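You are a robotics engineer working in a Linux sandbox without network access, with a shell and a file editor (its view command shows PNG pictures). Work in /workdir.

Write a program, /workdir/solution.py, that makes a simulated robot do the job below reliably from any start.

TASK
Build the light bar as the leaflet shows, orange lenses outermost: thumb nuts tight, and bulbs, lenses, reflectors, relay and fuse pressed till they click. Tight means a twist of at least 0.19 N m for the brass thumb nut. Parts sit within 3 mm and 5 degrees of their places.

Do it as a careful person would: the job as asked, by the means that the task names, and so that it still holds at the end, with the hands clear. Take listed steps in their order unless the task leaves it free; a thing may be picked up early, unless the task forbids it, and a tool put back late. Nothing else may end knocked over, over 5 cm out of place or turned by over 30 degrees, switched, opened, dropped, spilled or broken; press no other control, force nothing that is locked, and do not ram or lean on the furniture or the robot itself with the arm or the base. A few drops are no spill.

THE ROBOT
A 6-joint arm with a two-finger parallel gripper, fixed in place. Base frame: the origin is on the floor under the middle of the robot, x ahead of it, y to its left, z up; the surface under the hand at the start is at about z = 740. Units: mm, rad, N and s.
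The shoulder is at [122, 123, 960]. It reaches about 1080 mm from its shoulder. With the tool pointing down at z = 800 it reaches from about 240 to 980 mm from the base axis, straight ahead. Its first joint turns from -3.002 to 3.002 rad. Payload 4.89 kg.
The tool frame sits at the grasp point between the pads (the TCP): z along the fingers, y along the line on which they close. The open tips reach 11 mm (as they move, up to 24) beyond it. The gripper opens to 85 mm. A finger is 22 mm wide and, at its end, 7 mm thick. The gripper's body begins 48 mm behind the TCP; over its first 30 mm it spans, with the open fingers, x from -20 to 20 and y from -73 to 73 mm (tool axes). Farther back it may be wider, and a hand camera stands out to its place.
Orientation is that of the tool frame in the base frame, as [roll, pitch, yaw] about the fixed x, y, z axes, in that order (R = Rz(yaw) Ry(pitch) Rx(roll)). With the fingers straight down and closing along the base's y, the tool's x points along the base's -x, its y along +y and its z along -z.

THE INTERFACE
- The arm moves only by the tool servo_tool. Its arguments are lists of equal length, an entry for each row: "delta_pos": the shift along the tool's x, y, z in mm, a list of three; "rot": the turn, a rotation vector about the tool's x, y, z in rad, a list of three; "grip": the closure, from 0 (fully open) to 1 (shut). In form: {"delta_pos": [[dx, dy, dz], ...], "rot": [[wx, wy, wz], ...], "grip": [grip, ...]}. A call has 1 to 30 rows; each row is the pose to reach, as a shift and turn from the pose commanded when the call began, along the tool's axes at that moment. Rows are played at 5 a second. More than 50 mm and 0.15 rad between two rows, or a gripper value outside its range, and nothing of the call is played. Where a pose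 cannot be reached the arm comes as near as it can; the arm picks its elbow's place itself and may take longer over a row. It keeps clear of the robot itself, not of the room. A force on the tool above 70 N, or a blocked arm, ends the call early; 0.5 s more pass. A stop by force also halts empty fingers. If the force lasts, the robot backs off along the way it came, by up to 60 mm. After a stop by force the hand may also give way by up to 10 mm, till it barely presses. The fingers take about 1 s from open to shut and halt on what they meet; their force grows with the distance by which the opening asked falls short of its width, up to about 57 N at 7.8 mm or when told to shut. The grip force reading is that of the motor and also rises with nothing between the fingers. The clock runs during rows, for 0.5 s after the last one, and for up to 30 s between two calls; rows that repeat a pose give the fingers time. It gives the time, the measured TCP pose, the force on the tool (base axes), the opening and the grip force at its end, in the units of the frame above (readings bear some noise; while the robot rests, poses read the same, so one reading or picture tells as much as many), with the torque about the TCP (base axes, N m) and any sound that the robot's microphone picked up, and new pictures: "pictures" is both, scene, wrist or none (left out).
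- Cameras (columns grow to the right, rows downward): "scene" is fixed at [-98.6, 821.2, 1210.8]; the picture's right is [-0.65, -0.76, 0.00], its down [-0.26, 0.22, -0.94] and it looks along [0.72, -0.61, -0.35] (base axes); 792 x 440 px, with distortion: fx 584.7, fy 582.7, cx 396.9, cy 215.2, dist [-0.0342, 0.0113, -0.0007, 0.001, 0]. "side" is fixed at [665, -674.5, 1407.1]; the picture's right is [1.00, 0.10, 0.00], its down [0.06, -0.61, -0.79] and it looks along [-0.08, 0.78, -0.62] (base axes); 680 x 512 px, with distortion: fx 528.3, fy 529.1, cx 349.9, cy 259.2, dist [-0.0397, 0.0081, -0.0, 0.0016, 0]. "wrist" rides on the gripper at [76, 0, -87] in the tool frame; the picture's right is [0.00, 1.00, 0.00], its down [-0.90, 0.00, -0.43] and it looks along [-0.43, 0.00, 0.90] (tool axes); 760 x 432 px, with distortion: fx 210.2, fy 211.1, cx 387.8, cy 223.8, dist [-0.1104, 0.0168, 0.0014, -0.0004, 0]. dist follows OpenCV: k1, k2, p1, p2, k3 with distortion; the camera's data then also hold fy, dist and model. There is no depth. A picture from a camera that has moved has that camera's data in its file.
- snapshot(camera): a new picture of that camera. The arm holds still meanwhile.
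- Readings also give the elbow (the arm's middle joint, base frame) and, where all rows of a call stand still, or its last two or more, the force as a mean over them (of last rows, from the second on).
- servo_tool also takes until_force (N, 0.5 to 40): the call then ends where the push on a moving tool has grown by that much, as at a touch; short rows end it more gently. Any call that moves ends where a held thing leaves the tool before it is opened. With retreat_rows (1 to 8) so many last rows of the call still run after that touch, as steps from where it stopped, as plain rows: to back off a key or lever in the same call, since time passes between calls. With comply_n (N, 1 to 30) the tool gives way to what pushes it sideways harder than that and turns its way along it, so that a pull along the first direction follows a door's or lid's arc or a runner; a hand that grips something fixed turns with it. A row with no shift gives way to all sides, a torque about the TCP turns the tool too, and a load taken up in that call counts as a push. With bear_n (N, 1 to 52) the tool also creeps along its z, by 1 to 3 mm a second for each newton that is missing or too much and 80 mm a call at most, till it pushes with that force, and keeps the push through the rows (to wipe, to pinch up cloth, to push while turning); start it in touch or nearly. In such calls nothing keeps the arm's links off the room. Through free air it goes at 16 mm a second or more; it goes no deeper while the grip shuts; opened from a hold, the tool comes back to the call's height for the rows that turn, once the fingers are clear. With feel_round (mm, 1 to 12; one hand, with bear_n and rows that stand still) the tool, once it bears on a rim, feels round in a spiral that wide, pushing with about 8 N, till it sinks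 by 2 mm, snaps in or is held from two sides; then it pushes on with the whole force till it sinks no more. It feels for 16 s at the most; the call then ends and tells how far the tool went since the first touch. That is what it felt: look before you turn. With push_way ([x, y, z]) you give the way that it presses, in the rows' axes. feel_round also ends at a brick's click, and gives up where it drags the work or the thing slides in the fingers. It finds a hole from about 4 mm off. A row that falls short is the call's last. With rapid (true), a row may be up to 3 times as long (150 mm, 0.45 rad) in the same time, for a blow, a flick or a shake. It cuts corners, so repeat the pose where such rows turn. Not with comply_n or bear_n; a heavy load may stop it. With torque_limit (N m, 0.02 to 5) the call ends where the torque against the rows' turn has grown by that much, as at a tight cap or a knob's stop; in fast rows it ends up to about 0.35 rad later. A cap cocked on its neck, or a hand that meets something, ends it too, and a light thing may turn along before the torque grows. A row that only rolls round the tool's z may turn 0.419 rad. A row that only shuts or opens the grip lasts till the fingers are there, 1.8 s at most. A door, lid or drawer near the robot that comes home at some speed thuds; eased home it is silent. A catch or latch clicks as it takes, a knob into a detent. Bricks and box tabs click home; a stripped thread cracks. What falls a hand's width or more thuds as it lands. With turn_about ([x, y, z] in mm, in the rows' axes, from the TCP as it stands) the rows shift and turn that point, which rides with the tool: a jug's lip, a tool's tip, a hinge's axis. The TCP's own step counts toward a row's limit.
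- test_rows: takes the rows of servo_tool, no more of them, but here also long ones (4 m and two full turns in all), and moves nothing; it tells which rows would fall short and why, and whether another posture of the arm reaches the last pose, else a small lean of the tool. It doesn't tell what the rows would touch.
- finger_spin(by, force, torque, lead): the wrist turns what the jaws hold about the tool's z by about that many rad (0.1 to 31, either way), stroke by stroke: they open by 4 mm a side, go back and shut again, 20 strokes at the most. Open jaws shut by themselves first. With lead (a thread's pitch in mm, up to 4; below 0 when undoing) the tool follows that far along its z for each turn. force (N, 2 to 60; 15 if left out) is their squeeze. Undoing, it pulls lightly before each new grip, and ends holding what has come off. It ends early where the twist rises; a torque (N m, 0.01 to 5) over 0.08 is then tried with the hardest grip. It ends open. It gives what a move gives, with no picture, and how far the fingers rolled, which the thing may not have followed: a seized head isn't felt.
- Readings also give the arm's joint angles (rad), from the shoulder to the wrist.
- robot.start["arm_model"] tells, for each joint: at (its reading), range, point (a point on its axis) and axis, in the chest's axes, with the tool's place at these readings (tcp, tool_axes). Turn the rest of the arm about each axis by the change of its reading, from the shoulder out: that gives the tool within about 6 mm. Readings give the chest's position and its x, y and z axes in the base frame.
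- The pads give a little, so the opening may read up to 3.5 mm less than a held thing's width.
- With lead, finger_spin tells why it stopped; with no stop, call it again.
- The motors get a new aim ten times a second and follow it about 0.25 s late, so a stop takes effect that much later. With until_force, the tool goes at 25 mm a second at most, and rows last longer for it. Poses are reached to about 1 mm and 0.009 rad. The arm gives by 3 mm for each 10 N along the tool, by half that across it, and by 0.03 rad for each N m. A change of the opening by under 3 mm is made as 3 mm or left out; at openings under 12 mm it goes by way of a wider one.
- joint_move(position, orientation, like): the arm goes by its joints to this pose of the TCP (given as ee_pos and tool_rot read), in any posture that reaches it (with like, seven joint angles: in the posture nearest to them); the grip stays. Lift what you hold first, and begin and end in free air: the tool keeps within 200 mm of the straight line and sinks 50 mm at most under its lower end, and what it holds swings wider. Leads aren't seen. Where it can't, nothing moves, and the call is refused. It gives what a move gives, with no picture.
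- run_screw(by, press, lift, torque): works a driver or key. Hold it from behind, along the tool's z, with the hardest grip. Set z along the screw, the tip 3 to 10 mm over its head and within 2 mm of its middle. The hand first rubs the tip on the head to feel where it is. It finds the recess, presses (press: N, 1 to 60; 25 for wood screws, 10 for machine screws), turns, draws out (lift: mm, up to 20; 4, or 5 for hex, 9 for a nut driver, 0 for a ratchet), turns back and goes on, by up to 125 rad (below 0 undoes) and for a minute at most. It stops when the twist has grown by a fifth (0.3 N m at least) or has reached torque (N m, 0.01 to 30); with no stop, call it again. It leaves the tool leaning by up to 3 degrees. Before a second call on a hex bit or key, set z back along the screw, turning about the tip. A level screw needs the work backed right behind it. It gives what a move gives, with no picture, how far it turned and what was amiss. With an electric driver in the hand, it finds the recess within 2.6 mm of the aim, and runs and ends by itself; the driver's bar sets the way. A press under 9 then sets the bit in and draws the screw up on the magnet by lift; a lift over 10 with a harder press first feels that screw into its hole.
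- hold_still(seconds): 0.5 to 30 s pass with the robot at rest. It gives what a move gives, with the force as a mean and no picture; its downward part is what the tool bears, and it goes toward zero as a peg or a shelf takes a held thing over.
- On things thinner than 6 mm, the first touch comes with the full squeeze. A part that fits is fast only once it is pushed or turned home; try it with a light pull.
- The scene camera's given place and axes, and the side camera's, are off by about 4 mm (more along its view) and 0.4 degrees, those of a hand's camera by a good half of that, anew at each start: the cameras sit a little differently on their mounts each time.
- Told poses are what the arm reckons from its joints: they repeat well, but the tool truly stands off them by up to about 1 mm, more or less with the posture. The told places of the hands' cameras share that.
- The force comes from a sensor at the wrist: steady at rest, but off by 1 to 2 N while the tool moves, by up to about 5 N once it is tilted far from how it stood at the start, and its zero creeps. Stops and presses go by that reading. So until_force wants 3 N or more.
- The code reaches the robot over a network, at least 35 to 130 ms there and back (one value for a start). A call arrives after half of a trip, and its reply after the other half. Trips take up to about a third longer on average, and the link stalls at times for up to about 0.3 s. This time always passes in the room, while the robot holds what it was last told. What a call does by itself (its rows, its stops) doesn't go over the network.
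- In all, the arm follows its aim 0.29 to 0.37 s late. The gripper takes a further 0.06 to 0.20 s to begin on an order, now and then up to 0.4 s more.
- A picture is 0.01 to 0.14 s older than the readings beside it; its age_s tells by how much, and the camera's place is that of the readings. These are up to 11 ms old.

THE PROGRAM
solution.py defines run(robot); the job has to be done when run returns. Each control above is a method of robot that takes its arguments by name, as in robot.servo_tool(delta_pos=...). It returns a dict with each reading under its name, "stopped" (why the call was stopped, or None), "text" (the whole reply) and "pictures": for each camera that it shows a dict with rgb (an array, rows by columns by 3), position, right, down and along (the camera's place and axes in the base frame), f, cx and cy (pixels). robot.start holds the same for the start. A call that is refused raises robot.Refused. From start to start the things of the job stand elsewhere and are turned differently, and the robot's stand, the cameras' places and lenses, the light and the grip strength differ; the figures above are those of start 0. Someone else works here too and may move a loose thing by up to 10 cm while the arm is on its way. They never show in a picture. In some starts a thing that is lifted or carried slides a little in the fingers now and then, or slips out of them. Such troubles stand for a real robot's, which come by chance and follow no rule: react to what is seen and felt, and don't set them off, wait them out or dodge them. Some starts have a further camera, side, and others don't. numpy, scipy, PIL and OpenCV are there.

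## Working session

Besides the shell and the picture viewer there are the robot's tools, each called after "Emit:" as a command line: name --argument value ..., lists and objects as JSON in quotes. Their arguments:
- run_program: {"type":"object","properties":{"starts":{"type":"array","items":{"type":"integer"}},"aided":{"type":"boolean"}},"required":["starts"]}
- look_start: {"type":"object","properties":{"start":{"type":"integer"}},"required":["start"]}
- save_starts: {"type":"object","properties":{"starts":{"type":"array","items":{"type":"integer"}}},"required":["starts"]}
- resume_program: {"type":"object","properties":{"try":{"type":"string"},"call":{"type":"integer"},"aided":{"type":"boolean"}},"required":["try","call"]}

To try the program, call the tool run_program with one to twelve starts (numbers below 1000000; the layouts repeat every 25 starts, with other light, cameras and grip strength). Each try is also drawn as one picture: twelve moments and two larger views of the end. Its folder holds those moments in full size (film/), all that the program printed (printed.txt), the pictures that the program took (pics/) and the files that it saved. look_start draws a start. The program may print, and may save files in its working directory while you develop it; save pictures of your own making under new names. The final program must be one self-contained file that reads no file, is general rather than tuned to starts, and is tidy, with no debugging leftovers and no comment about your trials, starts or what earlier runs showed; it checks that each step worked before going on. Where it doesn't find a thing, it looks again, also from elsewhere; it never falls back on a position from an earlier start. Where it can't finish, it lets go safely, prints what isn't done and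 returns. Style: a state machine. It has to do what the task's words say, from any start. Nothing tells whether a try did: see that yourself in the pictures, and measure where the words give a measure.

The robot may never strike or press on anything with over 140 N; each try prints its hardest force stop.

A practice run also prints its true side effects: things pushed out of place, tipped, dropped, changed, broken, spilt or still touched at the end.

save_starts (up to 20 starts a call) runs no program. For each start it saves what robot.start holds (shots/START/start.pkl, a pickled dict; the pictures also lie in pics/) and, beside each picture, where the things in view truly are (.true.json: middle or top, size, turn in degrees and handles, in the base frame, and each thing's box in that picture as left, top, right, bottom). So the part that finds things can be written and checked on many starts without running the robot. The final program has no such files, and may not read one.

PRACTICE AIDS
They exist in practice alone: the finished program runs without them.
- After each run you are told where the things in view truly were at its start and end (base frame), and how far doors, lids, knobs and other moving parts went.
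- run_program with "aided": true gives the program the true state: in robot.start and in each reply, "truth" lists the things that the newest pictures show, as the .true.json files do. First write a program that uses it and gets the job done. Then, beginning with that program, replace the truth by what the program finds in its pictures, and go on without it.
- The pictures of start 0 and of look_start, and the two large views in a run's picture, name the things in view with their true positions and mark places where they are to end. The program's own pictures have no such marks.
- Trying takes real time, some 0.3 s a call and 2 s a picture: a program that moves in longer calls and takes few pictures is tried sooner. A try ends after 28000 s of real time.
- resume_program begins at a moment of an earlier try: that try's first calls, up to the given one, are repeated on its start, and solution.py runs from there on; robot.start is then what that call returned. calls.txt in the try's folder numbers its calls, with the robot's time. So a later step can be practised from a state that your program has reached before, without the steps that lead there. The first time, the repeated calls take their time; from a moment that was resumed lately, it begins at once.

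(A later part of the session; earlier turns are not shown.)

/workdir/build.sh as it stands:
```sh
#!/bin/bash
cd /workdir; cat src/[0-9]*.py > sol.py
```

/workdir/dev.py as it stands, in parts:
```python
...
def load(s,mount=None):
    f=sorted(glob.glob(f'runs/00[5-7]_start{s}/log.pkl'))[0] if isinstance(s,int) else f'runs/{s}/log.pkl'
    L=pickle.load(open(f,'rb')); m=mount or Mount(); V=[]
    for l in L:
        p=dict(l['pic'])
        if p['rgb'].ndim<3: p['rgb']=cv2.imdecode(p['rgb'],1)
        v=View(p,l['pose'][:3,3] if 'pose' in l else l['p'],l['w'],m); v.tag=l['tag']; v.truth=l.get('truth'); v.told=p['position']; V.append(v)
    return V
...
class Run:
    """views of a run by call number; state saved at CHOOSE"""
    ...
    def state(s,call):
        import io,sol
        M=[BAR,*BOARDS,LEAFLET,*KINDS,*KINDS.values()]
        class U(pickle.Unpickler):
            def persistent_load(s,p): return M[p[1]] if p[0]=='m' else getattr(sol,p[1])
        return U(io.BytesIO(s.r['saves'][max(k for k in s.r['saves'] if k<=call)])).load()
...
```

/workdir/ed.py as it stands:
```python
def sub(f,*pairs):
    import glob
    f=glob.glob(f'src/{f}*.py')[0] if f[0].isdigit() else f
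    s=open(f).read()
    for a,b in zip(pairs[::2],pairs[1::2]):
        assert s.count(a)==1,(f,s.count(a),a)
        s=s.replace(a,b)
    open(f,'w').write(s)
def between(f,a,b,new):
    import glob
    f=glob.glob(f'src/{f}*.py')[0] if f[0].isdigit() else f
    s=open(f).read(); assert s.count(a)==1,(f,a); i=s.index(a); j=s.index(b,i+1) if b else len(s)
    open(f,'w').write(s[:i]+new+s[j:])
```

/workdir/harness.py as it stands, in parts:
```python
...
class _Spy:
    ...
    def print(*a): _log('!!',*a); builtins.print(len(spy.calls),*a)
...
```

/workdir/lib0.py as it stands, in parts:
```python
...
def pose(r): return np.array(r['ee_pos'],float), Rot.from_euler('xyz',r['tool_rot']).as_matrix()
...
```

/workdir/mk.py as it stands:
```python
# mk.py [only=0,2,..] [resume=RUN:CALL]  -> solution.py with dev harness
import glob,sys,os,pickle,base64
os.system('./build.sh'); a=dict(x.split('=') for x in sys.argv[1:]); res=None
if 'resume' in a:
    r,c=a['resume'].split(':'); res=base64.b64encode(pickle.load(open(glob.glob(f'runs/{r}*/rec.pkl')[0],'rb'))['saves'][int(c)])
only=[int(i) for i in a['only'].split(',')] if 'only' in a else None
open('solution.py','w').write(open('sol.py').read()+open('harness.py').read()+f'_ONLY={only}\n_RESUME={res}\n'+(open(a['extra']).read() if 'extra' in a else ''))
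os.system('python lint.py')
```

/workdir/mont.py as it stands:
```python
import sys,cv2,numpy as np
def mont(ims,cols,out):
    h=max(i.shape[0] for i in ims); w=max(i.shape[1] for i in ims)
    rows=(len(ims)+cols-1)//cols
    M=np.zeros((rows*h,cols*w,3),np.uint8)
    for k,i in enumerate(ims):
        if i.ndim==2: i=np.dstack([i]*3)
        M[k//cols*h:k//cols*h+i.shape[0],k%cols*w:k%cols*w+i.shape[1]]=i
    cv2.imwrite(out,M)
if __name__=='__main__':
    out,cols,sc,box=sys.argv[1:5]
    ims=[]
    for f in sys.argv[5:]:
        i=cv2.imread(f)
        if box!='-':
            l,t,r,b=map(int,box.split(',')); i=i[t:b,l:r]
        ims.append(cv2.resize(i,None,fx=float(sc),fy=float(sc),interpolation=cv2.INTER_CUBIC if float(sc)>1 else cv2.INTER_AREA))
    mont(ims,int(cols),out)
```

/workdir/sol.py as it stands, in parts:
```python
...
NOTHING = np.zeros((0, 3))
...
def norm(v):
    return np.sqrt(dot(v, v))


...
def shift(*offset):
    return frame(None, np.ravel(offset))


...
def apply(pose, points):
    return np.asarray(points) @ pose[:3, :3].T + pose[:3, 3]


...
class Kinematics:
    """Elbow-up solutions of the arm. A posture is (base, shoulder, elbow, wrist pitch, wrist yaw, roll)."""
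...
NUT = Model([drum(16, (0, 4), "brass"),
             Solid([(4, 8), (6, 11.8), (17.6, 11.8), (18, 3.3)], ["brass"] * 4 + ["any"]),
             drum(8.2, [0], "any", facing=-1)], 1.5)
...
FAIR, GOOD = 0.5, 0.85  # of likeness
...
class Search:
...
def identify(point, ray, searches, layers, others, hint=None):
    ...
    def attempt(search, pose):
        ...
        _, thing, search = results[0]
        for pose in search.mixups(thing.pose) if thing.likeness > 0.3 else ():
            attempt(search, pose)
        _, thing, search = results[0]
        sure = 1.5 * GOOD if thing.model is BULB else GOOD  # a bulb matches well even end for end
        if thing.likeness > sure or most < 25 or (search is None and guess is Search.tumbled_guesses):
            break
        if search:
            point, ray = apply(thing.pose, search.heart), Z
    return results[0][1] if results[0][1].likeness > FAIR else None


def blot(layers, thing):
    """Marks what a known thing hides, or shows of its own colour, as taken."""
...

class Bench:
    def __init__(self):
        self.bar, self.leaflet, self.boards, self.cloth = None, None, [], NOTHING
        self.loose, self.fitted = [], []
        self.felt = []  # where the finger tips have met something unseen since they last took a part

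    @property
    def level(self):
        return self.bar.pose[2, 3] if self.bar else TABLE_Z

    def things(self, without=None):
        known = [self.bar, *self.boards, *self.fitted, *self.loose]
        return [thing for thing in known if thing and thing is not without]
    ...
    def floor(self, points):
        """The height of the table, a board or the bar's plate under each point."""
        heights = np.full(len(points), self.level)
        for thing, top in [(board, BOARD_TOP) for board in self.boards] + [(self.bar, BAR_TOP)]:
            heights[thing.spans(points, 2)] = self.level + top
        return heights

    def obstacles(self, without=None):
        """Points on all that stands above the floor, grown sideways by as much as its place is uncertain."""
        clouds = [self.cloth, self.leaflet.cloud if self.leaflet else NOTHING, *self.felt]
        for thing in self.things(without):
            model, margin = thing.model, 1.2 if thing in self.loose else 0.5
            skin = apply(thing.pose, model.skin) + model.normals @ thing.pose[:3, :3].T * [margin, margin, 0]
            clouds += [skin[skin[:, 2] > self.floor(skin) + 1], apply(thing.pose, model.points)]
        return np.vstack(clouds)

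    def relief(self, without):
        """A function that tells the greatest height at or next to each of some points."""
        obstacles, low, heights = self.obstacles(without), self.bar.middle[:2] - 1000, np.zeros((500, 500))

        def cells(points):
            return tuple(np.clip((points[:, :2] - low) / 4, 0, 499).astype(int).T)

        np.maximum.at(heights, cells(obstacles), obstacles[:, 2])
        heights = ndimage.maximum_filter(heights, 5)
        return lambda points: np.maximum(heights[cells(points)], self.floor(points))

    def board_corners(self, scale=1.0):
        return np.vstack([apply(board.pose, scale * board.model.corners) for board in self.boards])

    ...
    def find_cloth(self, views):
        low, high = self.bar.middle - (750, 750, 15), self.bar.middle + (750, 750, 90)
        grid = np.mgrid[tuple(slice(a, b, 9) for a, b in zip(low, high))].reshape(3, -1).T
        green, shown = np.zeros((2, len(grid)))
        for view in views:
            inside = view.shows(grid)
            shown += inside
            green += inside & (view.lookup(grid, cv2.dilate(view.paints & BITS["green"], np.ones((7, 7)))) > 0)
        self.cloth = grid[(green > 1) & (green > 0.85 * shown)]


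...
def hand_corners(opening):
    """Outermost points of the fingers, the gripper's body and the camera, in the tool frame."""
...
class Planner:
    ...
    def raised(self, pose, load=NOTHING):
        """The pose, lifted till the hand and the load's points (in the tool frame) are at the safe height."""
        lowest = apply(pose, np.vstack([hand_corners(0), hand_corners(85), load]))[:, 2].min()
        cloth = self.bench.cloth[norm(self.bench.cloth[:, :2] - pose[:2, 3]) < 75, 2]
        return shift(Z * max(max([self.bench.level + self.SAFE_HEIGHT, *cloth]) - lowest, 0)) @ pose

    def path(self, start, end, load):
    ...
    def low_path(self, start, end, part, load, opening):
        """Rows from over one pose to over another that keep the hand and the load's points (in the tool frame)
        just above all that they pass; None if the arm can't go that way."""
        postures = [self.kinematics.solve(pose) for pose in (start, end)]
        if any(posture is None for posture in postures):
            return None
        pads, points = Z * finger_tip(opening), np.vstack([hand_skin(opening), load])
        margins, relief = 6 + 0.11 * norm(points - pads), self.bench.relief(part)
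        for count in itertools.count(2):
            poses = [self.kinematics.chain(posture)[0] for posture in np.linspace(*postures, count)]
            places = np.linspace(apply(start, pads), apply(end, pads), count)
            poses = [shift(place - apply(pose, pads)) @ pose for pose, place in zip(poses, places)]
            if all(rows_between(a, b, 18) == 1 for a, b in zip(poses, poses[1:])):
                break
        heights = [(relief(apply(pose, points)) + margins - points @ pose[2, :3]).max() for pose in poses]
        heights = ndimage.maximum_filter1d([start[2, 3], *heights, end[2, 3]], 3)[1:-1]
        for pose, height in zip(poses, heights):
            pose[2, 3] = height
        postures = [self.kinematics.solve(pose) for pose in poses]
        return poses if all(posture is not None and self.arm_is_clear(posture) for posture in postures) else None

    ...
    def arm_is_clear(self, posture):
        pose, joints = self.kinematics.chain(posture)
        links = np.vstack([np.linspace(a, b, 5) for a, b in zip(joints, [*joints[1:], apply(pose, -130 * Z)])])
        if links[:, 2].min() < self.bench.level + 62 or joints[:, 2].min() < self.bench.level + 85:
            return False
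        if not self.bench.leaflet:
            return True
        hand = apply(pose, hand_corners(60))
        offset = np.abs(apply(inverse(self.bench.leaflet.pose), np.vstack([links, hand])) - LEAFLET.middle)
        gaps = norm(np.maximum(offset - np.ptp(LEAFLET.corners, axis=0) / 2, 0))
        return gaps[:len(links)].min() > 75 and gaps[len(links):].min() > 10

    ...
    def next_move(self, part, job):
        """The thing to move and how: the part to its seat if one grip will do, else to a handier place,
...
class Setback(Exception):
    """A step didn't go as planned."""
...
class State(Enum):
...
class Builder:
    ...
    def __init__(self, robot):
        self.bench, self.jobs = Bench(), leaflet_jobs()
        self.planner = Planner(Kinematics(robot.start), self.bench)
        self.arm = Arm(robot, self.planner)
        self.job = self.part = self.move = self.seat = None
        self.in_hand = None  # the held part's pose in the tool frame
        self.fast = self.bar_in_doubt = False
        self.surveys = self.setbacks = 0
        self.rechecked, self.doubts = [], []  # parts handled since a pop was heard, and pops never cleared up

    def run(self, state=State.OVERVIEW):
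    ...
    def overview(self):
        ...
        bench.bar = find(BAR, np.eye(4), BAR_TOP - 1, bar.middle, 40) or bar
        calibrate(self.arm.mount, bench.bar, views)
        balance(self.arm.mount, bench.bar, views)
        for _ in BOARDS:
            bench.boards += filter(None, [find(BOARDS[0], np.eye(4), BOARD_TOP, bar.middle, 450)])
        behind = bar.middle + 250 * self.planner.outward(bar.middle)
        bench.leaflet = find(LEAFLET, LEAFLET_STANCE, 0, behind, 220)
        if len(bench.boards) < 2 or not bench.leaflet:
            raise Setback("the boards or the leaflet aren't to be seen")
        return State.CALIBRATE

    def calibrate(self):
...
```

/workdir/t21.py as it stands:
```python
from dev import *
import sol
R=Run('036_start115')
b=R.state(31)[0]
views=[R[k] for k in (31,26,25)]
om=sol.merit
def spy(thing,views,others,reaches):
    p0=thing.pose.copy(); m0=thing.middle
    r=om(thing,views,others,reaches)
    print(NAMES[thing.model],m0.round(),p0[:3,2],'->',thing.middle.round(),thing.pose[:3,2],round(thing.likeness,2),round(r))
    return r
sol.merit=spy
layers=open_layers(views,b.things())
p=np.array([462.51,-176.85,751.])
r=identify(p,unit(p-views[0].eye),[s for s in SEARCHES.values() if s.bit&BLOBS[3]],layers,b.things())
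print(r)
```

```bash
cd /workdir && cat ed.py | head -30; grep -n "cloth\|relief" src/*.py mk.py; cat > p1.py <<'E'
from ed import *
sub('60','''class Bench:
    def __init__(self):
        self.bar, self.leaflet, self.boards, self.cloth = None, None, [], NOTHING
        self.loose, self.fitted = [], []
''','''class Relief:
    """A map of how high some points reach."""

    EXTENT = 1500

    def __init__(self, points, cell):
        self.points, self.cell = points, cell
        heights = np.zeros([2 * self.EXTENT // cell + 1] * 2, np.float32)
        np.maximum.at(heights, self.cells(points), points[:, 2])
        self.heights = ndimage.maximum_filter(heights, 5)

    def cells(self, points):
        return tuple((np.clip(points[:, :2] + self.EXTENT, 0, 2 * self.EXTENT) / self.cell).astype(int).T)

    def under(self, points):
        """The greatest height within two cells of each point."""
        return self.heights[self.cells(points)]


class Bench:
    def __init__(self):
        self.bar, self.leaflet, self.boards, self.cloth = None, None, [], Relief(NOTHING, 15)
        self.loose, self.fitted = [], []
''',
'''clouds = [self.cloth, self.leaflet''','''clouds = [self.cloth.points, self.leaflet''')
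between('60','    def relief(self, without):','    def board_corners','')
sub('60','''        low, high = self.bar.middle - (750, 750, 15), self.bar.middle + (750, 750, 90)
        grid = np.mgrid[tuple(slice(a, b, 9) for a, b in zip(low, high))].reshape(3, -1).T
        green, shown = np.zeros((2, len(grid)))
''','''        """Takes for cloth the space that looks green from every side and has more such under it on the table."""
        grid = self.bar.pose[:3, 3] + np.moveaxis(np.mgrid[-750:750:9, -900:900:9, 6:142:9], 0, -1)
        green, shown = np.zeros((2, *grid.shape[:3]))
''','''        self.cloth = grid[(green > 1) & (green > 0.85 * shown)]
''','''        solid = (green > 1) & (green > 0.85 * shown)
        self.cloth = Relief(grid[solid & solid[..., :4].any(-1, keepdims=True)], self.cloth.cell)
''')
sub('65','''        lowest = apply(pose, np.vstack([hand_corners(0), hand_corners(85), load]))[:, 2].min()
        cloth = self.bench.cloth[norm(self.bench.cloth[:, :2] - pose[:2, 3]) < 75, 2]
        return shift(Z * max(max([self.bench.level + self.SAFE_HEIGHT, *cloth]) - lowest, 0)) @ pose
''','''        points = apply(pose, np.vstack([hand_corners(0), hand_corners(85), load]))
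        safe = np.maximum(self.bench.cloth.under(points) + 10, self.bench.level + self.SAFE_HEIGHT)
        return shift(Z * (safe - points[:, 2]).max(initial=0)) @ pose
''','''        margins, relief = 6 + 0.11 * norm(points - pads), self.bench.relief(part)
''','''        margins, relief = 6 + 0.11 * norm(points - pads), Relief(self.bench.obstacles(part), 4)
''','''        heights = [(relief(apply(pose, points)) + margins - points @ pose[2, :3]).max() for pose in poses]
''','''        tops = [np.maximum(relief.under(apply(pose, points)), self.bench.floor(apply(pose, points))) for pose in poses]
        heights = [(top + margins - points @ pose[2, :3]).max() for top, pose in zip(tops, poses)]
''','''        if links[:, 2].min() < self.bench.level + 62 or joints[:, 2].min() < self.bench.level + 85:
''','''        least = np.maximum(self.bench.cloth.under(links) + 15, self.bench.level + 62)
        if any(links[:, 2] < least) or joints[:, 2].min() < self.bench.level + 85:
''')
sub('80','''            raise Setback("the boards or the leaflet aren't to be seen")
''','''            raise Setback("the boards or the leaflet aren't to be seen")
        bench.find_cloth(views)
''')
sub('50','''            point, ray = apply(thing.pose, search.heart), Z
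''','''            point, ray = apply(thing.pose, search.heart), Z
    if thing.model is NUT and 0.3 < thing.likeness < GOOD:  # its colour tells little of which way it lies
        for rest in search.rests[-1][::2]:
            attempt(search, shift(apply(thing.pose, search.heart)) @ rest)
''')
E
python p1.py && python mk.py && OMP_NUM_THREADS=1 python t21.py | tail -14
```

```text
def sub(f,*pairs):
    import glob
    f=glob.glob(f'src/{f}*.py')[0] if f[0].isdigit() else f
    s=open(f).read()
    for a,b in zip(pairs[::2],pairs[1::2]):
        assert s.count(a)==1,(f,s.count(a),a)
        s=s.replace(a,b)
    open(f,'w').write(s)
def between(f,a,b,new):
    import glob
    f=glob.glob(f'src/{f}*.py')[0] if f[0].isdigit() else f
    s=open(f).read(); assert s.count(a)==1,(f,a); i=s.index(a); j=s.index(b,i+1) if b else len(s)
    open(f,'w').write(s[:i]+new+s[j:])
src/60_scene.py:5:        self.bar, self.leaflet, self.boards, self.cloth = None, None, [], NOTHING
src/60_scene.py:38:        clouds = [self.cloth, self.leaflet.cloud if self.leaflet else NOTHING, *self.felt]
src/60_scene.py:45:    def relief(self, without):
src/60_scene.py:163:    def find_cloth(self, views):
src/60_scene.py:171:        self.cloth = grid[(green > 1) & (green > 0.85 * shown)]
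src/65_plan.py:63:        cloth = self.bench.cloth[norm(self.bench.cloth[:, :2] - pose[:2, 3]) < 75, 2]
src/65_plan.py:64:        return shift(Z * max(max([self.bench.level + self.SAFE_HEIGHT, *cloth]) - lowest, 0)) @ pose
src/65_plan.py:86:        margins, relief = 6 + 0.11 * norm(points - pads), self.bench.relief(part)
src/65_plan.py:93:        heights = [(relief(apply(pose, points)) + margins - points @ pose[2, :3]).max() for pose in poses]
src/70_arm.py:106:        relief = np.clip(0.5 * self.GIVE * (self.force - self.tare), -2, 2) * [1, 1, 0]
src/70_arm.py:107:        self.bear(force, [shift(relief * (self.push > 10)) @ self.aim] * round(5 * seconds))
src/80_build.py:136:        bench.find_cloth(views)
unknown attrs set()
unused [] [] long lines 0
nut [ 461. -176.  753.] [ 0.97 -0.11 -0.2 ] -> [ 460. -178.  753.] [ 0.96 -0.18 -0.21] 0.3 35
nut [ 466. -176.  752.] [-1.  0.  0.] -> [ 465. -178.  752.] [-1.    0.02  0.03] 0.46 87
nut [ 465. -175.  752.] [-0.87 -0.5   0.  ] -> [ 465. -177.  752.] [-0.88 -0.47  0.07] 0.25 19
nut [ 464. -174.  752.] [-0.5  -0.87  0.  ] -> [ 465. -174.  751.] [-0.49 -0.87 -0.07] 0.19 7
nut [ 463. -174.  752.] [-0. -1.  0.] -> [ 463. -173.  752.] [-0.08 -0.99 -0.06] 0.36 77
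nut [ 462. -174.  752.] [ 0.5  -0.87  0.  ] -> [ 461. -174.  752.] [ 0.48 -0.87 -0.11] 0.26 37
nut [ 461. -175.  752.] [ 0.87 -0.5   0.  ] -> [ 461. -174.  750.] [ 0.84 -0.52 -0.14] 0.22 19
nut [ 461. -176.  752.] [ 1. -0.  0.] -> [ 461. -179.  751.] [ 0.99 -0.11  0.12] 0.29 33
nut [ 461. -177.  752.] [0.87 0.5  0.  ] -> [ 461. -178.  752.] [0.85 0.52 0.06] 0.32 41
nut [ 462. -178.  752.] [0.5  0.87 0.  ] -> [ 462. -178.  753.] [ 0.37  0.93 -0.05] 0.26 21
nut [ 463. -179.  752.] [0. 1. 0.] -> [ 463. -179.  752.] [0.08 1.   0.01] 0.46 82
nut [ 464. -178.  752.] [-0.5   0.87  0.  ] -> [ 464. -178.  753.] [-0.42  0.91  0.07] 0.34 50
nut [ 465. -177.  752.] [-0.87  0.5   0.  ] -> [ 465. -176.  749.] [-0.79  0.54  0.28] 0.27 28
None
```

```bash
cd /workdir && cat > p1.py <<'E'
from ed import *
sub('50','''        for rest in search.rests[-1][::2]:
            attempt(search, shift(apply(thing.pose, search.heart)) @ rest)
''','''        for rest in search.rests[-1]:
            attempt(search, shift(thing.middle - apply(rest, NUT.middle)) @ rest)
''')
E
python p1.py && python mk.py && OMP_NUM_THREADS=1 python t21.py | tail -25 | sort -k1.95 | awk '{print $(NF-1), $NF}' | sort -n | tail -4
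cat > t23.py <<'E'
from dev import *
import re
for name in sys.argv[1:]:
    R=Run(name); log=open(f'runs/{name}/log.txt').read(); s=int(name.split('start')[1])%25
    cal=int(re.search(r'CALIBRATE\s+@(\d+)',log).group(1)); sur=int(re.search(r'SURVEY\s+@(\d+)',log).group(1)); ins=int(re.search(r'INSPECT.*@(\d+)',log).group(1))
    b=R.state(ins)[0]; b.cloth=Relief(NOTHING,15); P=Planner(Kinematics(pickle.load(open(f'shots/{s}/start.pkl','rb'))),b)
    t=time.time(); b.find_cloth([R[k] for k in range(1,cal+1)]); c=b.cloth.points
    print(name,'over',len(c),c.min(0).round(),c.max(0).round(),round(time.time()-t,1),'lifts',[int(P.raised(R[k].tool)[2,3]-R[k].tool[2,3]) for k in range(cal+1,ins+1)])
    t=time.time(); b.find_cloth([R[k] for k in range(sur+1,ins+1)]); c=b.cloth.points
    print(name,'surv',len(c),c.min(0).round(),c.max(0).round(),round(time.time()-t,1),'lifts',[int(P.raised(R[k].tool)[2,3]-R[k].tool[2,3]) for k in range(cal+1,ins+1)])
    if '115' in name: print([int(P.raised(R[k].tool)[2,3]) for k in range(272,284)])
E
for r in 036_start115 036_start106 036_start116 036_start120 035_start110 036_start123 036_start102 035_start105; do echo $r; done | xargs -P 2 -n 1 env OMP_NUM_THREADS=1 python t23.py
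```

```text
unknown attrs set()
unused [] [] long lines 0
0.34 63
0.36 55
0.45 79
0.45 82
036_start106 over 7969 [ 675. -406.  746.] [ 954. -109.  881.] 0.7 lifts [0, 0, 0, 2, 2, 0, 0, 0, 0, 0, 0, 0, 0, 0, 0, 0, 0, 0, 0, 0, 0, 0, 0, 0, 61, 61, 0]
036_start106 surv 3947 [ 684. -469.  746.] [ 936. -118.  863.] 3.0 lifts [0, 0, 0, 2, 2, 0, 0, 0, 0, 0, 0, 0, 0, 0, 0, 0, 0, 0, 0, 0, 0, 0, 0, 0, 34, 34, 0]
036_start115 over 8057 [ 674. -518.  746.] [ 962. -203.  881.] 0.7 lifts [0, 0, 0, 0, 0, 0, 0, 0, 0, 0, 0, 0, 0, 0, 0, 0, 0, 0, 0, 0, 0, 0, 0, 0, 62, 62, 0]
036_start115 surv 3696 [ 683. -554.  746.] [ 935. -221.  863.] 3.0 lifts [0, 0, 0, 0, 0, 0, 0, 0, 0, 0, 0, 0, 0, 0, 0, 0, 0, 0, 0, 0, 0, 0, 0, 0, 44, 21, 0]
[854, 854, 853, 853, 853, 869, 888, 897, 866, 875, 853, 853]
036_start116 over 7849 [ 729. -410.  746.] [1026. -113.  881.] 0.6 lifts [0, 0, 0, 1, 0, 0, 0, 0, 0, 0, 0, 0, 0, 0, 0, 0, 0, 0, 0, 0, 0, 0, 0, 0, 62, 62, 0]
036_start116 surv 3613 [ 738. -464.  746.] [ 981. -122.  854.] 3.2 lifts [0, 0, 0, 1, 0, 0, 0, 0, 0, 0, 0, 0, 0, 0, 0, 0, 0, 0, 0, 0, 0, 0, 0, 0, 35, 26, 0]
036_start120 over 7849 [888.  65. 746.] [1221.  335.  881.] 0.6 lifts [0, 0, 0, 0, 0, 0, 0, 0, 0, 0, 0, 0, 0, 0, 0, 0, 0, 0, 0, 0, 0, 0, 0, 0, 61, 62, 0]
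036_start120 surv 3061 [906.  47. 746.] [1221.  326.  854.] 3.0 lifts [0, 0, 0, 0, 0, 0, 0, 0, 0, 0, 0, 0, 0, 0, 0, 0, 0, 0, 0, 0, 0, 0, 0, 0, 34, 22, 0]
036_start123 over 7779 [ 727. -469.  746.] [1024. -154.  881.] 0.6 lifts [0, 0, 0, 0, 0, 0, 0, 0, 0, 0, 0, 0, 0, 0, 0, 0, 0, 0, 0, 0, 0, 0, 0, 0, 61, 61, 0]
036_start123 surv 3621 [ 736. -523.  746.] [ 979. -172.  863.] 3.0 lifts [0, 0, 0, 0, 0, 0, 0, 0, 0, 0, 0, 0, 0, 0, 0, 0, 0, 0, 0, 0, 0, 0, 0, 0, 43, 34, 0]
035_start110 over 7924 [ 772. -486.  745.] [1087. -162.  880.] 0.6 lifts [0, 0, 0, 0, 0, 0, 0, 0, 0, 0, 0, 0, 0, 0, 0, 0, 0, 0, 0, 0, 0, 0, 0, 0, 61, 61, 0]
035_start110 surv 3751 [ 781. -513.  745.] [1042. -171.  853.] 3.1 lifts [0, 0, 0, 0, 0, 0, 0, 0, 0, 0, 0, 0, 0, 0, 0, 0, 0, 0, 0, 0, 0, 0, 0, 0, 34, 21, 0]
036_start102 over 7994 [ 678. -515.  746.] [ 957. -200.  881.] 0.7 lifts [0, 0, 0, 0, 0, 0, 0, 0, 0, 0, 0, 0, 0, 0, 0, 0, 0, 0, 0, 0, 0, 0, 0, 0, 61, 61, 0]
036_start102 surv 3553 [ 687. -560.  746.] [ 930. -218.  854.] 3.0 lifts [0, 0, 0, 0, 0, 0, 0, 0, 0, 0, 0, 0, 0, 0, 0, 0, 0, 0, 0, 0, 0, 0, 0, 0, 34, 21, 0]
035_start105 over 6312 [952. -17. 746.] [1240.  262.  881.] 0.7 lifts [0, 0, 0, 0, 1, 0, 0, 0, 0, 0, 0, 0, 0, 0, 0, 0, 0, 0, 0, 0, 0, 0, 0, 0, 48, 61, 0]
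035_start105 surv 2891 [970. -35. 746.] [1285.  253.  863.] 3.0 lifts [0, 0, 0, 0, 1, 0, 0, 0, 0, 0, 0, 0, 0, 0, 0, 0, 0, 0, 0, 0, 0, 0, 0, 0, 21, 43, 0]
```

```bash
cd /workdir && cat > p1.py <<'E'
from ed import *
sub('80','''        bench.find_cloth(views)
        return State.CALIBRATE''','''        bench.find_cloth(views)
        self.high_views = views
        return State.CALIBRATE''','''        bench.find_cloth(views)
        bench.refit''','''        bench.find_cloth(self.high_views + views)
        bench.refit''','''        self.surveys = self.setbacks = 0
''','''        self.surveys = self.setbacks = 0
        self.high_views = []
''')
E
python p1.py && python mk.py && OMP_NUM_THREADS=1 python t21.py | tail -25
sed -i 's/for k in range(sur+1,ins+1)\]); c=b/for k in [*range(1,cal+1),*range(sur+1,ins+1)]]); c=b/' t23.py
for r in 036_start115 036_start106; do echo $r; done | xargs -P 2 -n 1 env OMP_NUM_THREADS=1 python t23.py
```

```text
unknown attrs set()
unused [] [] long lines 0
nut [ 463. -179.  752.] [-0.71 -0.71  0.  ] -> [ 463. -178.  750.] [-0.72 -0.69 -0.09] 0.2 6
nut [ 463. -179.  752.] [-0.5  -0.87  0.  ] -> [ 462. -178.  751.] [-0.64 -0.76 -0.13] 0.25 26
nut [ 463. -179.  752.] [-0.26 -0.97  0.  ] -> [ 463. -177.  751.] [-0.1  -0.98 -0.18] 0.31 51
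nut [ 463. -179.  752.] [-0. -1.  0.] -> [ 463. -177.  752.] [-0.02 -0.98 -0.2 ] 0.31 52
nut [ 463. -179.  752.] [ 0.26 -0.97  0.  ] -> [ 462. -176.  751.] [ 0.09 -0.95 -0.3 ] 0.34 63
nut [ 463. -179.  752.] [ 0.5  -0.87  0.  ] -> [ 462. -178.  752.] [ 0.59 -0.81 -0.03] 0.33 57
nut [ 463. -179.  752.] [ 0.71 -0.71  0.  ] -> [ 462. -178.  752.] [ 0.65 -0.76 -0.05] 0.25 23
nut [ 463. -179.  752.] [ 0.87 -0.5   0.  ] -> [ 462. -180.  750.] [ 0.9  -0.42 -0.12] 0.19 0
nut [ 463. -179.  752.] [ 0.97 -0.26  0.  ] -> [ 462. -179.  751.] [ 0.93 -0.34 -0.13] 0.24 14
nut [ 463. -179.  752.] [ 1. -0.  0.] -> [ 463. -178.  752.] [0.98 0.18 0.05] 0.33 45
nut [ 463. -179.  752.] [0.97 0.26 0.  ] -> [ 463. -178.  752.] [0.98 0.19 0.04] 0.36 55
nut [ 463. -179.  752.] [0.87 0.5  0.  ] -> [ 461. -178.  751.] [ 0.84  0.55 -0.05] 0.26 20
nut [ 463. -179.  752.] [0.71 0.71 0.  ] -> [ 462. -179.  751.] [ 0.75  0.66 -0.03] 0.25 16
nut [ 463. -179.  752.] [0.5  0.87 0.  ] -> [ 463. -179.  752.] [ 0.34  0.94 -0.05] 0.26 22
nut [ 463. -179.  752.] [0.26 0.97 0.  ] -> [ 463. -179.  752.] [ 0.12  0.99 -0.03] 0.45 82
nut [ 463. -179.  752.] [0. 1. 0.] -> [ 463. -179.  752.] [0.09 1.   0.01] 0.45 79
nut [ 463. -179.  752.] [-0.26  0.97  0.  ] -> [ 463. -179.  752.] [-0.15  0.99 -0.04] 0.33 46
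nut [ 463. -179.  752.] [-0.5   0.87  0.  ] -> [ 463. -178.  753.] [-0.51  0.85  0.09] 0.31 40
nut [ 463. -179.  752.] [-0.71  0.71  0.  ] -> [ 463. -179.  752.] [-0.72  0.7   0.07] 0.23 16
nut [ 463. -179.  752.] [-0.87  0.5   0.  ] -> [ 463. -180.  753.] [-0.81  0.58  0.12] 0.21 5
nut [ 463. -179.  752.] [-0.97  0.26  0.  ] -> [ 462. -180.  751.] [-0.98  0.17  0.06] 0.21 1
Thing(model=<sol.Model object at 0x7f538de56e00>, pose=array([[  -0.05,   -0.21,   -0.98,  472.02],
       [  -0.01,    0.98,   -0.21, -176.41],
       [   1.  ,    0.  ,   -0.05,  752.45],
       [   0.  ,    0.  ,    0.  ,    1.  ]]), likeness=np.float64(0.8094338951904352))
036_start106 over 7969 [ 675. -406.  746.] [ 954. -109.  881.] 0.7 lifts [0, 0, 0, 2, 2, 0, 0, 0, 0, 0, 0, 0, 0, 0, 0, 0, 0, 0, 0, 0, 0, 0, 0, 0, 61, 61, 0]
036_start106 surv 7089 [ 684. -406.  746.] [ 954. -118.  881.] 3.7 lifts [0, 0, 0, 2, 2, 0, 0, 0, 0, 0, 0, 0, 0, 0, 0, 0, 0, 0, 0, 0, 0, 0, 0, 0, 61, 61, 0]
036_start115 over 8057 [ 674. -518.  746.] [ 962. -203.  881.] 0.7 lifts [0, 0, 0, 0, 0, 0, 0, 0, 0, 0, 0, 0, 0, 0, 0, 0, 0, 0, 0, 0, 0, 0, 0, 0, 62, 62, 0]
036_start115 surv 7034 [ 674. -518.  746.] [ 962. -221.  881.] 3.8 lifts [0, 0, 0, 0, 0, 0, 0, 0, 0, 0, 0, 0, 0, 0, 0, 0, 0, 0, 0, 0, 0, 0, 0, 0, 62, 48, 0]
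[856, 854, 853, 853, 853, 869, 915, 915, 915, 915, 853, 853]
```

```bash
cd /workdir && cat > t24.py <<'E'
from dev import *
import re
for name in sys.argv[1:]:
    R=Run(name); log=open(f'runs/{name}/log.txt').read(); s=int(name.split('start')[1])%25
    cal=int(re.search(r'CALIBRATE\s+@(\d+)',log).group(1)); sur=int(re.search(r'SURVEY\s+@(\d+)',log).group(1)); ins=int(re.search(r'INSPECT.*@(\d+)',log).group(1))
    b,jobs=R.state(ins)[:2]; old=Relief(b.cloth,15); b.cloth=old; P=Planner(Kinematics(pickle.load(open(f'shots/{s}/start.pkl','rb'))),b)
    b.find_cloth([R[k] for k in [*range(1,cal+1),*range(sur+1,ins+1)]]); new=b.cloth
    T=cKDTree(new.points[:,:2])
    for k in sorted(R.r['saves']):
        if k<ins: continue
        m=re.search(r'INSPECT [^\n]*@%d real.*? part \[(.*?)\]'%k,log,re.S)
        if not m: continue
        p=np.array(m.group(1).split(),float); d=T.query(p[:2])[0]
        if d>110: continue
        b,jobs=R.state(k)[:2]; P.bench=b; job=next(j for j in jobs if not j.done)
        part=min([t for t in b.loose if t.model is job.kind.model],key=lambda t:norm(t.middle-p)); out=[]
        for c in (old,new):
            b.cloth=c; t=time.time(); q,mv=P.next_move(part,job); out.append(f"{q is part} {mv and round(mv.cost,1)} {mv and mv.final} {time.time()-t:.0f}s")
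        print(name,k,job,p.round(),round(d),*out,sep=' | ',flush=True)
E
ls runs | grep -E '^03[56]_' | timeout 570 xargs -P 2 -n 1 env OMP_NUM_THREADS=1 python t24.py
```

```text
035_start104 | 303 | right inner thumb nut | [ 878. -244.  751.] | 58 | True 3.2 False 1s | True 3.0 False 0s
035_start107 | 257 | right inner thumb nut | [ 772. -308.  752.] | 51 | True 2.9 False 8s | True 2.5 False 6s
036_start103 | 187 | right outer thumb nut | [ 756. -255.  752.] | 53 | True 2.9 False 8s | True 2.5 False 6s
036_start115 | 399 | right outer bulb | [ 659. -196.  747.] | 80 | True 3.0 False 2s | True 2.9 False 2s
036_start117 | 514 | fuse | [ 738. -235.  753.] | 76 | True 4.6 True 0s | True 4.6 True 0s
036_start115 | 432 | right inner bulb | [ 713. -203.  747.] | 54 | True 7.9 False 5s | True 5.2 False 4s
036_start123 | 185 | right outer thumb nut | [ 806. -144.  750.] | 63 | True 3.5 False 1s | True 3.1 False 0s
036_start115 | 439 | right inner bulb | [ 707. -202.  747.] | 55 | True 5.6 False 64s | True 4.8 False 5s
```

```bash
cd /workdir && sed -n 296,560p src/80_build.py; cat src/00_head.py src/55_job.py
```

```text
        return shift(height * Z) @ self.seat @ inverse(self.in_hand)

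    def height(self):
        return (self.arm.pose @ self.in_hand)[2, 3] - self.seat[2, 3]

    def align(self):
        """Lines the part up just over its seat, by pictures that show both."""
        arm, kind = self.arm, self.job.kind
        taken = apply(self.in_hand, kind.model.middle)

        def line_up(view):
            held = self.see_held(view)
            self.see_seat(view, held)
            slide = norm(apply(self.in_hand, kind.model.middle) - taken)
            unsure = kind.model in ROUND and slide > 1.2 + 0.3 * self.job.attempts
            barred = slide > 2 and not self.planner.admits(self.over_seat(kind.drop + 2), self.move.width, self.part)
            if unsure or barred:
                raise Setback("the part has slid too far in the fingers")

        line_up(self.carry(shift(Z * (kind.entry + 5)) @ self.seat))
        if arm.feel(self.over_seat(kind.entry + 5), look=True):
            raise Setback("the part met something above its seat")
        line_up(arm.view())
        arm.glide(self.over_seat(kind.entry + 2.5))
        arm.clicks = min(arm.clicks, 0)
        return State.INSERT

    def has_clicked(self):
        if self.arm.clicks < 0:
            raise Setback("a fitted part has popped out")
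        return self.arm.clicks > 0

    def insert(self):
        """Lowers the part into what guides it. If it lands on the rim, the hand feels round for the way in,
        then tries places nearby, most of them ahead and behind, which is the way that the camera judges worst."""
        arm, kind = self.arm, self.job.kind
        self.fast, self.bar_in_doubt, arm.snaps = False, True, 0

        def goes_in():
            arm.feel(shift(Z * (kind.drop - 1 - self.height())) @ arm.aim, force=4, step=2)
            for force in (3, 10, 25):
                if kind.clicks and not self.has_clicked():
                    arm.press(force, 1.2)
            return self.has_clicked() or self.height() < kind.caught

        def feels_in():
            arm.ease()
            if not self.has_clicked():
                arm.bear(8, [arm.aim] * 5, feel_round=3)
            return goes_in()

        def goes_in_at(ahead, aside):
            arm.ease()
            offset = ahead * unit(np.cross(Z, arm.aim[:3, 1])) + aside * arm.aim[:3, 1]
            arm.glide(shift(3 * Z) @ arm.aim, shift(offset) @ self.over_seat(kind.entry + 2.5))
            return goes_in()

        nearby = [(-1.2, 0), (1.2, 0), (0, -1), (0, 1), (-2.4, 0), (2.4, 0)]
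        if not (goes_in() or feels_in() or kind.shallow or any(itertools.starmap(goes_in_at, nearby))):
            raise Setback("the part doesn't go onto its seat")
        if kind.model is NUT:
            return State.RUN_DOWN
        return State.PUSH if kind.slides and not self.job.pushes else State.PRESS

    def press(self):
        """Presses harder, till the part clicks or, if it is a plate, lies flat."""
        kind = self.job.kind
        if kind.clicks:
            for force in (40, 52):
                if not self.has_clicked():
                    self.arm.press(force, 1.4)
            if not self.has_clicked() and self.height() > kind.caught:
                raise Setback("the part doesn't go into its seat")
            return State.PUSH
        if self.height() >= kind.drop + 1.5:
            self.arm.press(8, 1.4)
        self.fast = self.height() < kind.drop + 1.5
        return State.CHECK

    def push(self):
        """Lets the part go, and pushes on its top unless it is known to be home. A click that came along with
        a pop counts only after that push; which part has popped is found out later."""
        arm, home = self.arm, self.arm.clicks > 0
        self.let_go()
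        if not home and arm.clicks <= 0:
            self.job.pushes += 1
            self.push_on(Thing(self.part.model, self.seat))
        self.fast = home or arm.snaps > 0
        return State.CHECK

    def push_on(self, part):
        """Pushes a part down till it clicks, with shut fingers, which can't slide along it as a grip can.
        The farther it has to go, the gentler the push, since the hand would land hard when it gives way."""
        arm, clicks, tool = self.arm, self.arm.clicks, upright(self.arm.aim)
        tool[:3, 3] = (*part.middle[:2], part.cloud[:, 2].max() + finger_tip(0))
        arm.travel(self.planner.raised(tool), 0)
        arm.open_to(0)
        if not arm.feel(shift(6 * Z) @ tool):
            arm.feel(shift(-3 * Z) @ tool, step=1)
        for force in (12, 30, 52, 52):
            gap = arm.pose[2, 3] - tool[2, 3]
            if arm.clicks <= clicks and gap > -4:
                arm.press(min(force, self.PLUNGE / max(gap, 1)), 1.6)
        arm.ease()

    def regrip_nut(self, roll, opening):
        """Lets the nut go, turns back to the given roll, squarely over the stud, and takes it again."""
        arm = self.arm
        nut = arm.pose @ self.in_hand
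        arm.open_to(self.move.width + 10)
        tool = upright(arm.aim)
        tool[:3, 3] = self.seat[:3, 3] + Z * (max(self.height(), 0) + NUT_HOLD + finger_tip(self.move.width))
        if norm(step_between(arm.aim, tool) / Arm.SLACK) > 1:
            arm.glide(tool)
        arm.play(arm.rolls(roll))
        arm.open_to(opening)
        self.in_hand = inverse(arm.pose) @ nut

    def run_down(self):
        """Spins the nut down its thread with a light grip, which can't overtighten it."""
        arm, light = self.arm, self.move.width - 4.5
        if norm(self.in_hand[:2, 3]) < 1 and self.in_hand[2, 2] < -0.999:
            arm.bear(3, arm.rolls(self.STROKE), torque_limit=0.12)
        for _ in range(9):
            self.regrip_nut(-self.STROKE, light)
            arm.bear(2, arm.rolls(self.STROKE), torque_limit=0.12)
            if "torque" in str(arm.stopped) and self.height() < 2.5:
                break
        return State.TIGHTEN if self.height() < 2.5 else State.CHECK

    def tighten(self):
        """Turns the nut slowly up to the twist, then measures what it takes to turn it any further."""
        arm = self.arm
        for _ in range(6):
            self.regrip_nut(min(arm.posture[5], 0), 0)
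            arm.play(arm.rolls(self.STROKE, 0.03), torque_limit=self.TWIST)
            if arm.stopped:
                arm.play([arm.aim @ turn(Z, 0.03), arm.aim @ turn(Z, 0.045)])
                self.fast = arm.twist > self.LEAST_TWIST
            if self.fast:
                break
        return State.CHECK

    def check(self):
        """Lets the part go, and sees whether it sits in its place."""
        arm, bench, job, part = self.arm, self.bench, self.job, self.part
        if self.in_hand is not None:
            self.let_go()
        view = arm.glide(self.planner.raised(shift(35 * Z) @ arm.aim), step=20, look=True)
        if not self.fast:
            part.pose = shift(Z * max(part.pose[2, 3] - self.seat[2, 3], 0)) @ self.seat
            raise Setback("the part isn't fast yet")
        offset, part.pose = (part.pose - self.seat)[:3, 3] * [1, 1, 0], bench.seat(job)
        self.bar_in_doubt = not bench.shows_in_place(part, [view])
        if self.bar_in_doubt:
            views = self.pictures(self.planner.close_ups(part.middle, 100 + 0.7 * part.model.radius))
            # What has clicked or is tight may have taken the bar along to where it was let go.
            places = [part] if part.model in PLATES else [part, Thing(part.model, shift(offset) @ part.pose)]
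            if not any(bench.shows_in_place(place, views) for place in places):
                raise Setback("the part isn't in its place")
        bench.loose.remove(part)
        bench.fitted.append(part)
        arm.clicks = min(arm.clicks - job.kind.clicks, 0)
        job.part, self.setbacks = part, 0
        return State.CHOOSE

    # ---- when a step fails

    def recover(self):
        """Frees the hand: a held part goes back to where it lay, and a lost one is sought below where it was lost."""
        arm, move, job = self.arm, self.move, self.job
        if not self.surveys:
            return State.OVERVIEW
        arm.ease()
        if self.in_hand is None:
            return State.CHOOSE
        if not self.holds_part():
            self.let_go()
            self.bench.drop(self.part)
        elif move.final and arm.clicks >= 0 and job.kind.is_started(arm.pose @ self.in_hand, self.bench.seat(job)):
            self.let_go()
        elif move.target is not move.pose:
            move.target, move.final = move.pose, False
            return State.SET_DOWN
        else:
            self.put_down_here()
        return State.CHOOSE

    def reseat(self):
        """After a pop, takes the nearest fitted part that hasn't been tried. If it has left its place it is to be
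        fitted anew; if not, a push shows whether it is the one. Bulbs under a lens come last, with the lens off."""
        arm, bench = self.arm, self.bench
        suspects = [part for part in bench.fitted if KINDS[part.model].clicks
                    and part not in self.rechecked and self.rechecked.count(bench.cover(part)) < 2]
        if not suspects:
            self.doubts.append("a part that popped out and couldn't be pressed back")
            arm.clicks += 1
            return State.CHOOSE
        suspect = min(suspects, key=lambda part: (bool(bench.cover(part)), norm(part.middle - self.seat[:3, 3])))
        self.part = part = bench.cover(suspect) or suspect
        self.job = next((job for job in self.jobs if job.part is part), None)
        self.rechecked.append(part)
        if part is not suspect:
            self.move = self.planner.aside(part, self.job)
            return State.PICK if self.move else State.CHOOSE
        if bench.shows_in_place(part, self.pictures(self.planner.close_ups(part.middle, 110))):
            self.push_on(part)
        else:
            self.count_as_loose()
        return State.CHOOSE

    def unclip(self):
        """Works a fitted lens loose by rocking it under a pull that is too light to lift the bar."""
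        arm, seated = self.arm, self.arm.aim
        self.bar_in_doubt = True
        for _ in range(20):
            if arm.pose[2, 3] < seated[2, 3] + 3:
                pulled = shift(Z * np.clip(Arm.GIVE * (arm.push + 10), -1, 1.5)) @ arm.aim
                arm.play([pulled @ turn(X, angle) for angle in (0.02, 0.02, -0.02, -0.02, 0, 0)])
        if arm.push < -4:
            arm.play(arm.line(seated, step=1))
            self.let_go()
            raise Setback("the lens doesn't come off")
        self.count_as_loose()
        return State.SET_DOWN

    def count_as_loose(self):
        self.bench.fitted.remove(self.part)
        self.bench.loose.append(self.part)
        self.job.part = None
        self.arm.clicks += 1

    def put_down_here(self):
        lowest = apply(self.arm.pose @ self.in_hand, self.part.model.corners)[:, 2].min()
        self.arm.feel(shift(Z * (self.bench.level - lowest)) @ self.arm.aim)
        self.let_go()

    def finish(self):
        if self.in_hand is not None:
            self.put_down_here()
        self.arm.rise()
        way = self.planner.outward(self.arm.pose[:3, 3])
        rest = shift(self.planner.kinematics.origin + 480 * way + 30 * Z) @ turn(Z, heading(way)) @ DOWN
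        self.arm.travel(rest, Arm.FULL_OPENING)
        return State.END


def run(robot):
    Builder(robot).run()
"""Builds the light bar of the leaflet.

Things are found by fitting simple solid models to the pictures of the hand camera. A planner picks grips that
reach a part and its place without touching anything else, and turns parts over where no single grip does.
A state machine takes the parts in the leaflet's order and checks each step by sight, touch and sound.
Units are mm, rad and N; a pose is a 4 x 4 matrix in the base frame.
"""
import itertools
import re
from dataclasses import dataclass
from enum import Enum, auto
from functools import cached_property

import cv2
import numpy as np
from scipy import ndimage
from scipy.spatial import cKDTree
from scipy.spatial.transform import Rotation

TABLE_Z = 740.0
X, Y, Z = np.eye(3)
DEG = np.pi / 180
NOTHING = np.zeros((0, 3))


# ---------------------------------------------------------------- geometry

def dot(a, b):
    return np.einsum("...i,...i->...", a, b)


def unit(v):
    return v / np.maximum(norm(v), 1e-12)[..., None]


def norm(v):
    return np.sqrt(dot(v, v))


def frame(rotation=None, origin=(0, 0, 0)):
    pose = np.eye(4)
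    if rotation is not None:
        pose[:3, :3] = rotation
    pose[:3, 3] = origin
    return pose


def shift(*offset):
    return frame(None, np.ravel(offset))


def turn(axis, angle=1.0):
    return frame(cv2.Rodrigues(np.asarray(axis, float) * angle)[0])


def rotvec(pose):
    return Rotation.from_matrix(pose[:3, :3]).as_rotvec()


def inverse(pose):
    return frame(pose[:3, :3].T, -pose[:3, :3].T @ pose[:3, 3])


def apply(pose, points):
    return np.asarray(points) @ pose[:3, :3].T + pose[:3, 3]


def nudged(pose, step):
    """The pose shifted by step[:3] and turned about its own origin by step[3:], both in base axes."""
    return frame(turn(step[3:])[:3, :3] @ pose[:3, :3], pose[:3, 3] + step[:3])


def step_between(pose, other):
    """The step that nudges one pose to the other."""
    return np.append(other[:3, 3] - pose[:3, 3], rotvec(other @ inverse(pose)))


def about(point, pose):
    """The same motion, but turning about the given point."""
    return shift(point) @ pose @ shift(-point)


def swing(start, end):
    """The shortest turn that takes one direction to another."""
    axis = np.cross(start, end)
    if norm(axis) < 1e-6:
        axis = np.cross(start, X if abs(start[0]) < 0.9 else Y)
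    return turn(unit(axis), angle_between(start, end))


def heading(v):
    return np.arctan2(v[1], v[0])


def angle_between(a, b):
    return np.arccos(np.clip(unit(a) @ unit(b), -1, 1))


def upright(tool):
    """The tool's pose with the fingers swung straight down."""
    return about(tool[:3, 3], swing(tool[:3, 2], -Z)) @ tool


DOWN = turn(Y, np.pi)


# ---------------------------------------------------------------- the job

@dataclass(eq=False)
class Kind:
    name: str
    model: Model
    body: tuple  # the heights between which the fingers may take it
    entry: float  # how far above its seat it first meets what guides it
    rests: tuple  # which of its directions point up where it is put down to be gripped anew, best first
    clicks: bool = True
    drop: float = 0.0  # how far above its seat it may be let go
    slides: bool = False  # whether it gives the fingers too little hold to be pressed home in their grip

    @property
    def caught(self):
        """Below this height above its seat, it has surely found its way in."""
        return 0.8 * self.entry - 0.4

    @property
    def shallow(self):
        """Whether its guide is so low that a small slide in the fingers could hide that it has gone in."""
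        return self.entry < 7

    def is_started(self, pose, seat):
        """Whether it stands in what guides it, so that it only has to be pushed or turned home."""
        offset = pose[:3, 3] - seat[:3, 3]
        in_line = self.model in ROUND or abs(pose[:3, 0] @ seat[:3, 0]) > np.cos(4 * DEG)
        return in_line and norm(offset[:2]) < 2.5 and offset[2] < self.caught and pose[2, 2] > np.cos(10 * DEG)

    @cached_property
    def grips(self):
        """Ways to take it: the tool's axes and the pads' middle in its frame, its width, and the gripped face."""
        found = []
        for axis in range(self.model in ROUND, 3 if self.model.radius < 30 else 2):
            heights = self.model.corners[:, 2]
            bottom, top = (0, 0.1) if axis == 2 else self.body
            body = self.model.corners[(heights >= bottom) & (heights <= top)]
            low, high = body.min(0), body.max(0)
            if axis == 2:
                high[2] = heights.max()
            elif self.model in ROUND:
                low[0] = high[0] = 0
            elif self.model in PLATES:
                low[0], high[0] = low[0] + 9, high[0] - 9
            size, middle = high - low, (high + low) / 2
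            if size[axis] > 60:
                continue
            face = np.array(list(itertools.product(*[
                np.linspace(-side / 2, side / 2, int(side) + 1) if k != axis else [0] for k, side in enumerate(size)])))
            stations = (0, -20, 20, -42, 42, -56, 56) if self.model in PLATES else (0,)
            for station, angle, flip in itertools.product(stations, np.arange(0, 360, 7.5) * DEG, (0, np.pi)):
                pose = shift(middle + station * X) @ swing(Y, np.eye(3)[axis]) @ turn(Y, angle) @ turn(Z, flip)
                found.append((pose, size[axis], ((face - station * X) @ pose[:3, :3])[:, ::2]))
        return found


NUT_HOLD = 7.5  # how far above the underside of a nut the finger tips stay, to clear the rims of the lamp back
KINDS = {kind.model: kind for kind in [
    Kind("gasket", GASKET, (0, 4), 26, (Z,), clicks=False, drop=6.0),
    Kind("lamp back", BACK, (0, 9.8), 22, (Z,), clicks=False),
    Kind("thumb nut", NUT, (6, 17.6), 12, (Z, X), clicks=False),
    Kind("bulb", BULB, (13, 26.6), 10, (X,)),
    Kind("red lens", RED_LENS, (0, 26), 4, (Z, X, Y)),
    Kind("orange lens", ORANGE_LENS, (0, 26), 4, (Z, X, Y)),
    Kind("reflector", REFLECTOR, (0, 7.8), 5, (Z, X), slides=True),
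    Kind("relay", RELAY, (11.2, 36.9), 11.2, (X, Y)),
    Kind("fuse", FUSE, (12.6, 33), 12.6, (Y,))]}


@dataclass(eq=False)
class Job:
    """One part's place: `spot` in the frame of the bar, or of the part that fills the `host` job."""
    kind: Kind
    where: str
    spot: tuple
    host: "Job" = None
    part: Thing = None
    attempts: int = 0
    pushes: int = 0

    @property
    def done(self):
        return self.part is not None

    def __str__(self):
        return f"{self.where} {self.kind.name}".strip()


def leaflet_jobs():
    sides = list(zip(("left", "right"), LAMPS))
    backs = [Job(KINDS[BACK], side, (x, y, BAR_TOP + 4)) for side, (x, y) in sides]
    ends = [(back, f"{back.where} {end}", sign * np.sign(back.spot[0]))
            for back in backs for end, sign in (("outer", 1), ("inner", -1))]
    return [*[Job(KINDS[GASKET], side, (x, y, BAR_TOP)) for side, (x, y) in sides],
            *backs,
            *[Job(KINDS[NUT], end, tuple(np.add(back.spot, (way * HOLES[1], 0, 10)))) for back, end, way in ends],
            *[Job(KINDS[BULB], end, (way * BAYS[1], 0, 3.2), back) for back, end, way in ends],
            *[Job(KINDS[RED_LENS], back.where, (way * BAYS[1], 0, 10.8), back) for back, _, way in ends[1::2]],
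            *[Job(KINDS[ORANGE_LENS], back.where, (way * BAYS[1], 0, 10.8), back) for back, _, way in ends[::2]],
            *[Job(KINDS[REFLECTOR], side, (*peg, BAR_TOP)) for (side, _), peg in zip(sides, PEGS)],
            Job(KINDS[RELAY], "", (*RELAY_SOCKET, 15.3)),
            Job(KINDS[FUSE], "", (*FUSE_SOCKET, 15))]
```

```bash
cd /workdir && grep -nE "#" sol.py | grep -v -- "-----" | cut -c1-170; grep -nE "open\(|pickle|imwrite|print\(|truth|import " sol.py
```

```text
167:PAINTS = {  # ranges of hue, saturation and value
559:FAIR, GOOD = 0.5, 0.85  # of likeness
869:        sure = 1.5 * GOOD if thing.model is BULB else GOOD  # a bulb matches well even end for end
874:    if thing.model is NUT and 0.3 < thing.likeness < GOOD:  # its colour tells little of which way it lies
988:    body: tuple  # the heights between which the fingers may take it
989:    entry: float  # how far above its seat it first meets what guides it
990:    rests: tuple  # which of its directions point up where it is put down to be gripped anew, best first
992:    drop: float = 0.0  # how far above its seat it may be let go
993:    slides: bool = False  # whether it gives the fingers too little hold to be pressed home in their grip
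1038:NUT_HOLD = 7.5  # how far above the underside of a nut the finger tips stay, to clear the rims of the lamp back
1111:        self.felt = []  # where the finger tips have met something unseen since they last took a part
1314:    drag: np.ndarray = None  # how far the open fingers draw the part along to give it the skew
1318:    SAFE_HEIGHT = 72  # above the table, for the lowest point of the hand and of what it holds
1319:    RELEASE = 9  # how much wider than a part the fingers open to let it go
1571:    SLACK = np.repeat([0.6, 0.006], 3)  # how far the tool may rest from the commanded pose
1572:    GIVE = 0.35  # mm per N
1576:        self.snaps = 0  # parts heard going home
1577:        self.clicks = 0  # the same, less those heard coming out and those already counted as fitted
1715:    ATTEMPTS = 14  # for each part; also the most setbacks in a row
1716:    STROKE = 2.8  # how far the wrist rolls to either side to turn a nut
1717:    TWIST, LEAST_TWIST = 0.3, 0.24  # N m
1718:    PLUNGE = 110  # N mm: the most that a push times the way left to go may come to
1725:        self.in_hand = None  # the held part's pose in the tool frame
1729:        self.rechecked, self.doubts = [], []  # parts handled since a pop was heard, and pops never cleared up
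1743:    # ---- looking round
1846:    # ---- fetching a part
1963:    # ---- fitting it
2138:            # What has clicked or is tight may have taken the bar along to where it was let go.
2148:    # ---- when a step fails
8:import itertools
9:import re
10:from dataclasses import dataclass
11:from enum import Enum, auto
12:from functools import cached_property
14:import cv2
15:import numpy as np
16:from scipy import ndimage
17:from scipy.spatial import cKDTree
18:from scipy.spatial.transform import Rotation
1736:                print(f"{self.job}: {trouble}" if self.job else trouble)
1741:        print("Not done: " + ", ".join(left) if left else "The light bar is built.")
```

```bash
cd /workdir && python mk.py && cp sol.py v/sol_037.py
```

```text
unknown attrs set()
unused [] [] long lines 0
```

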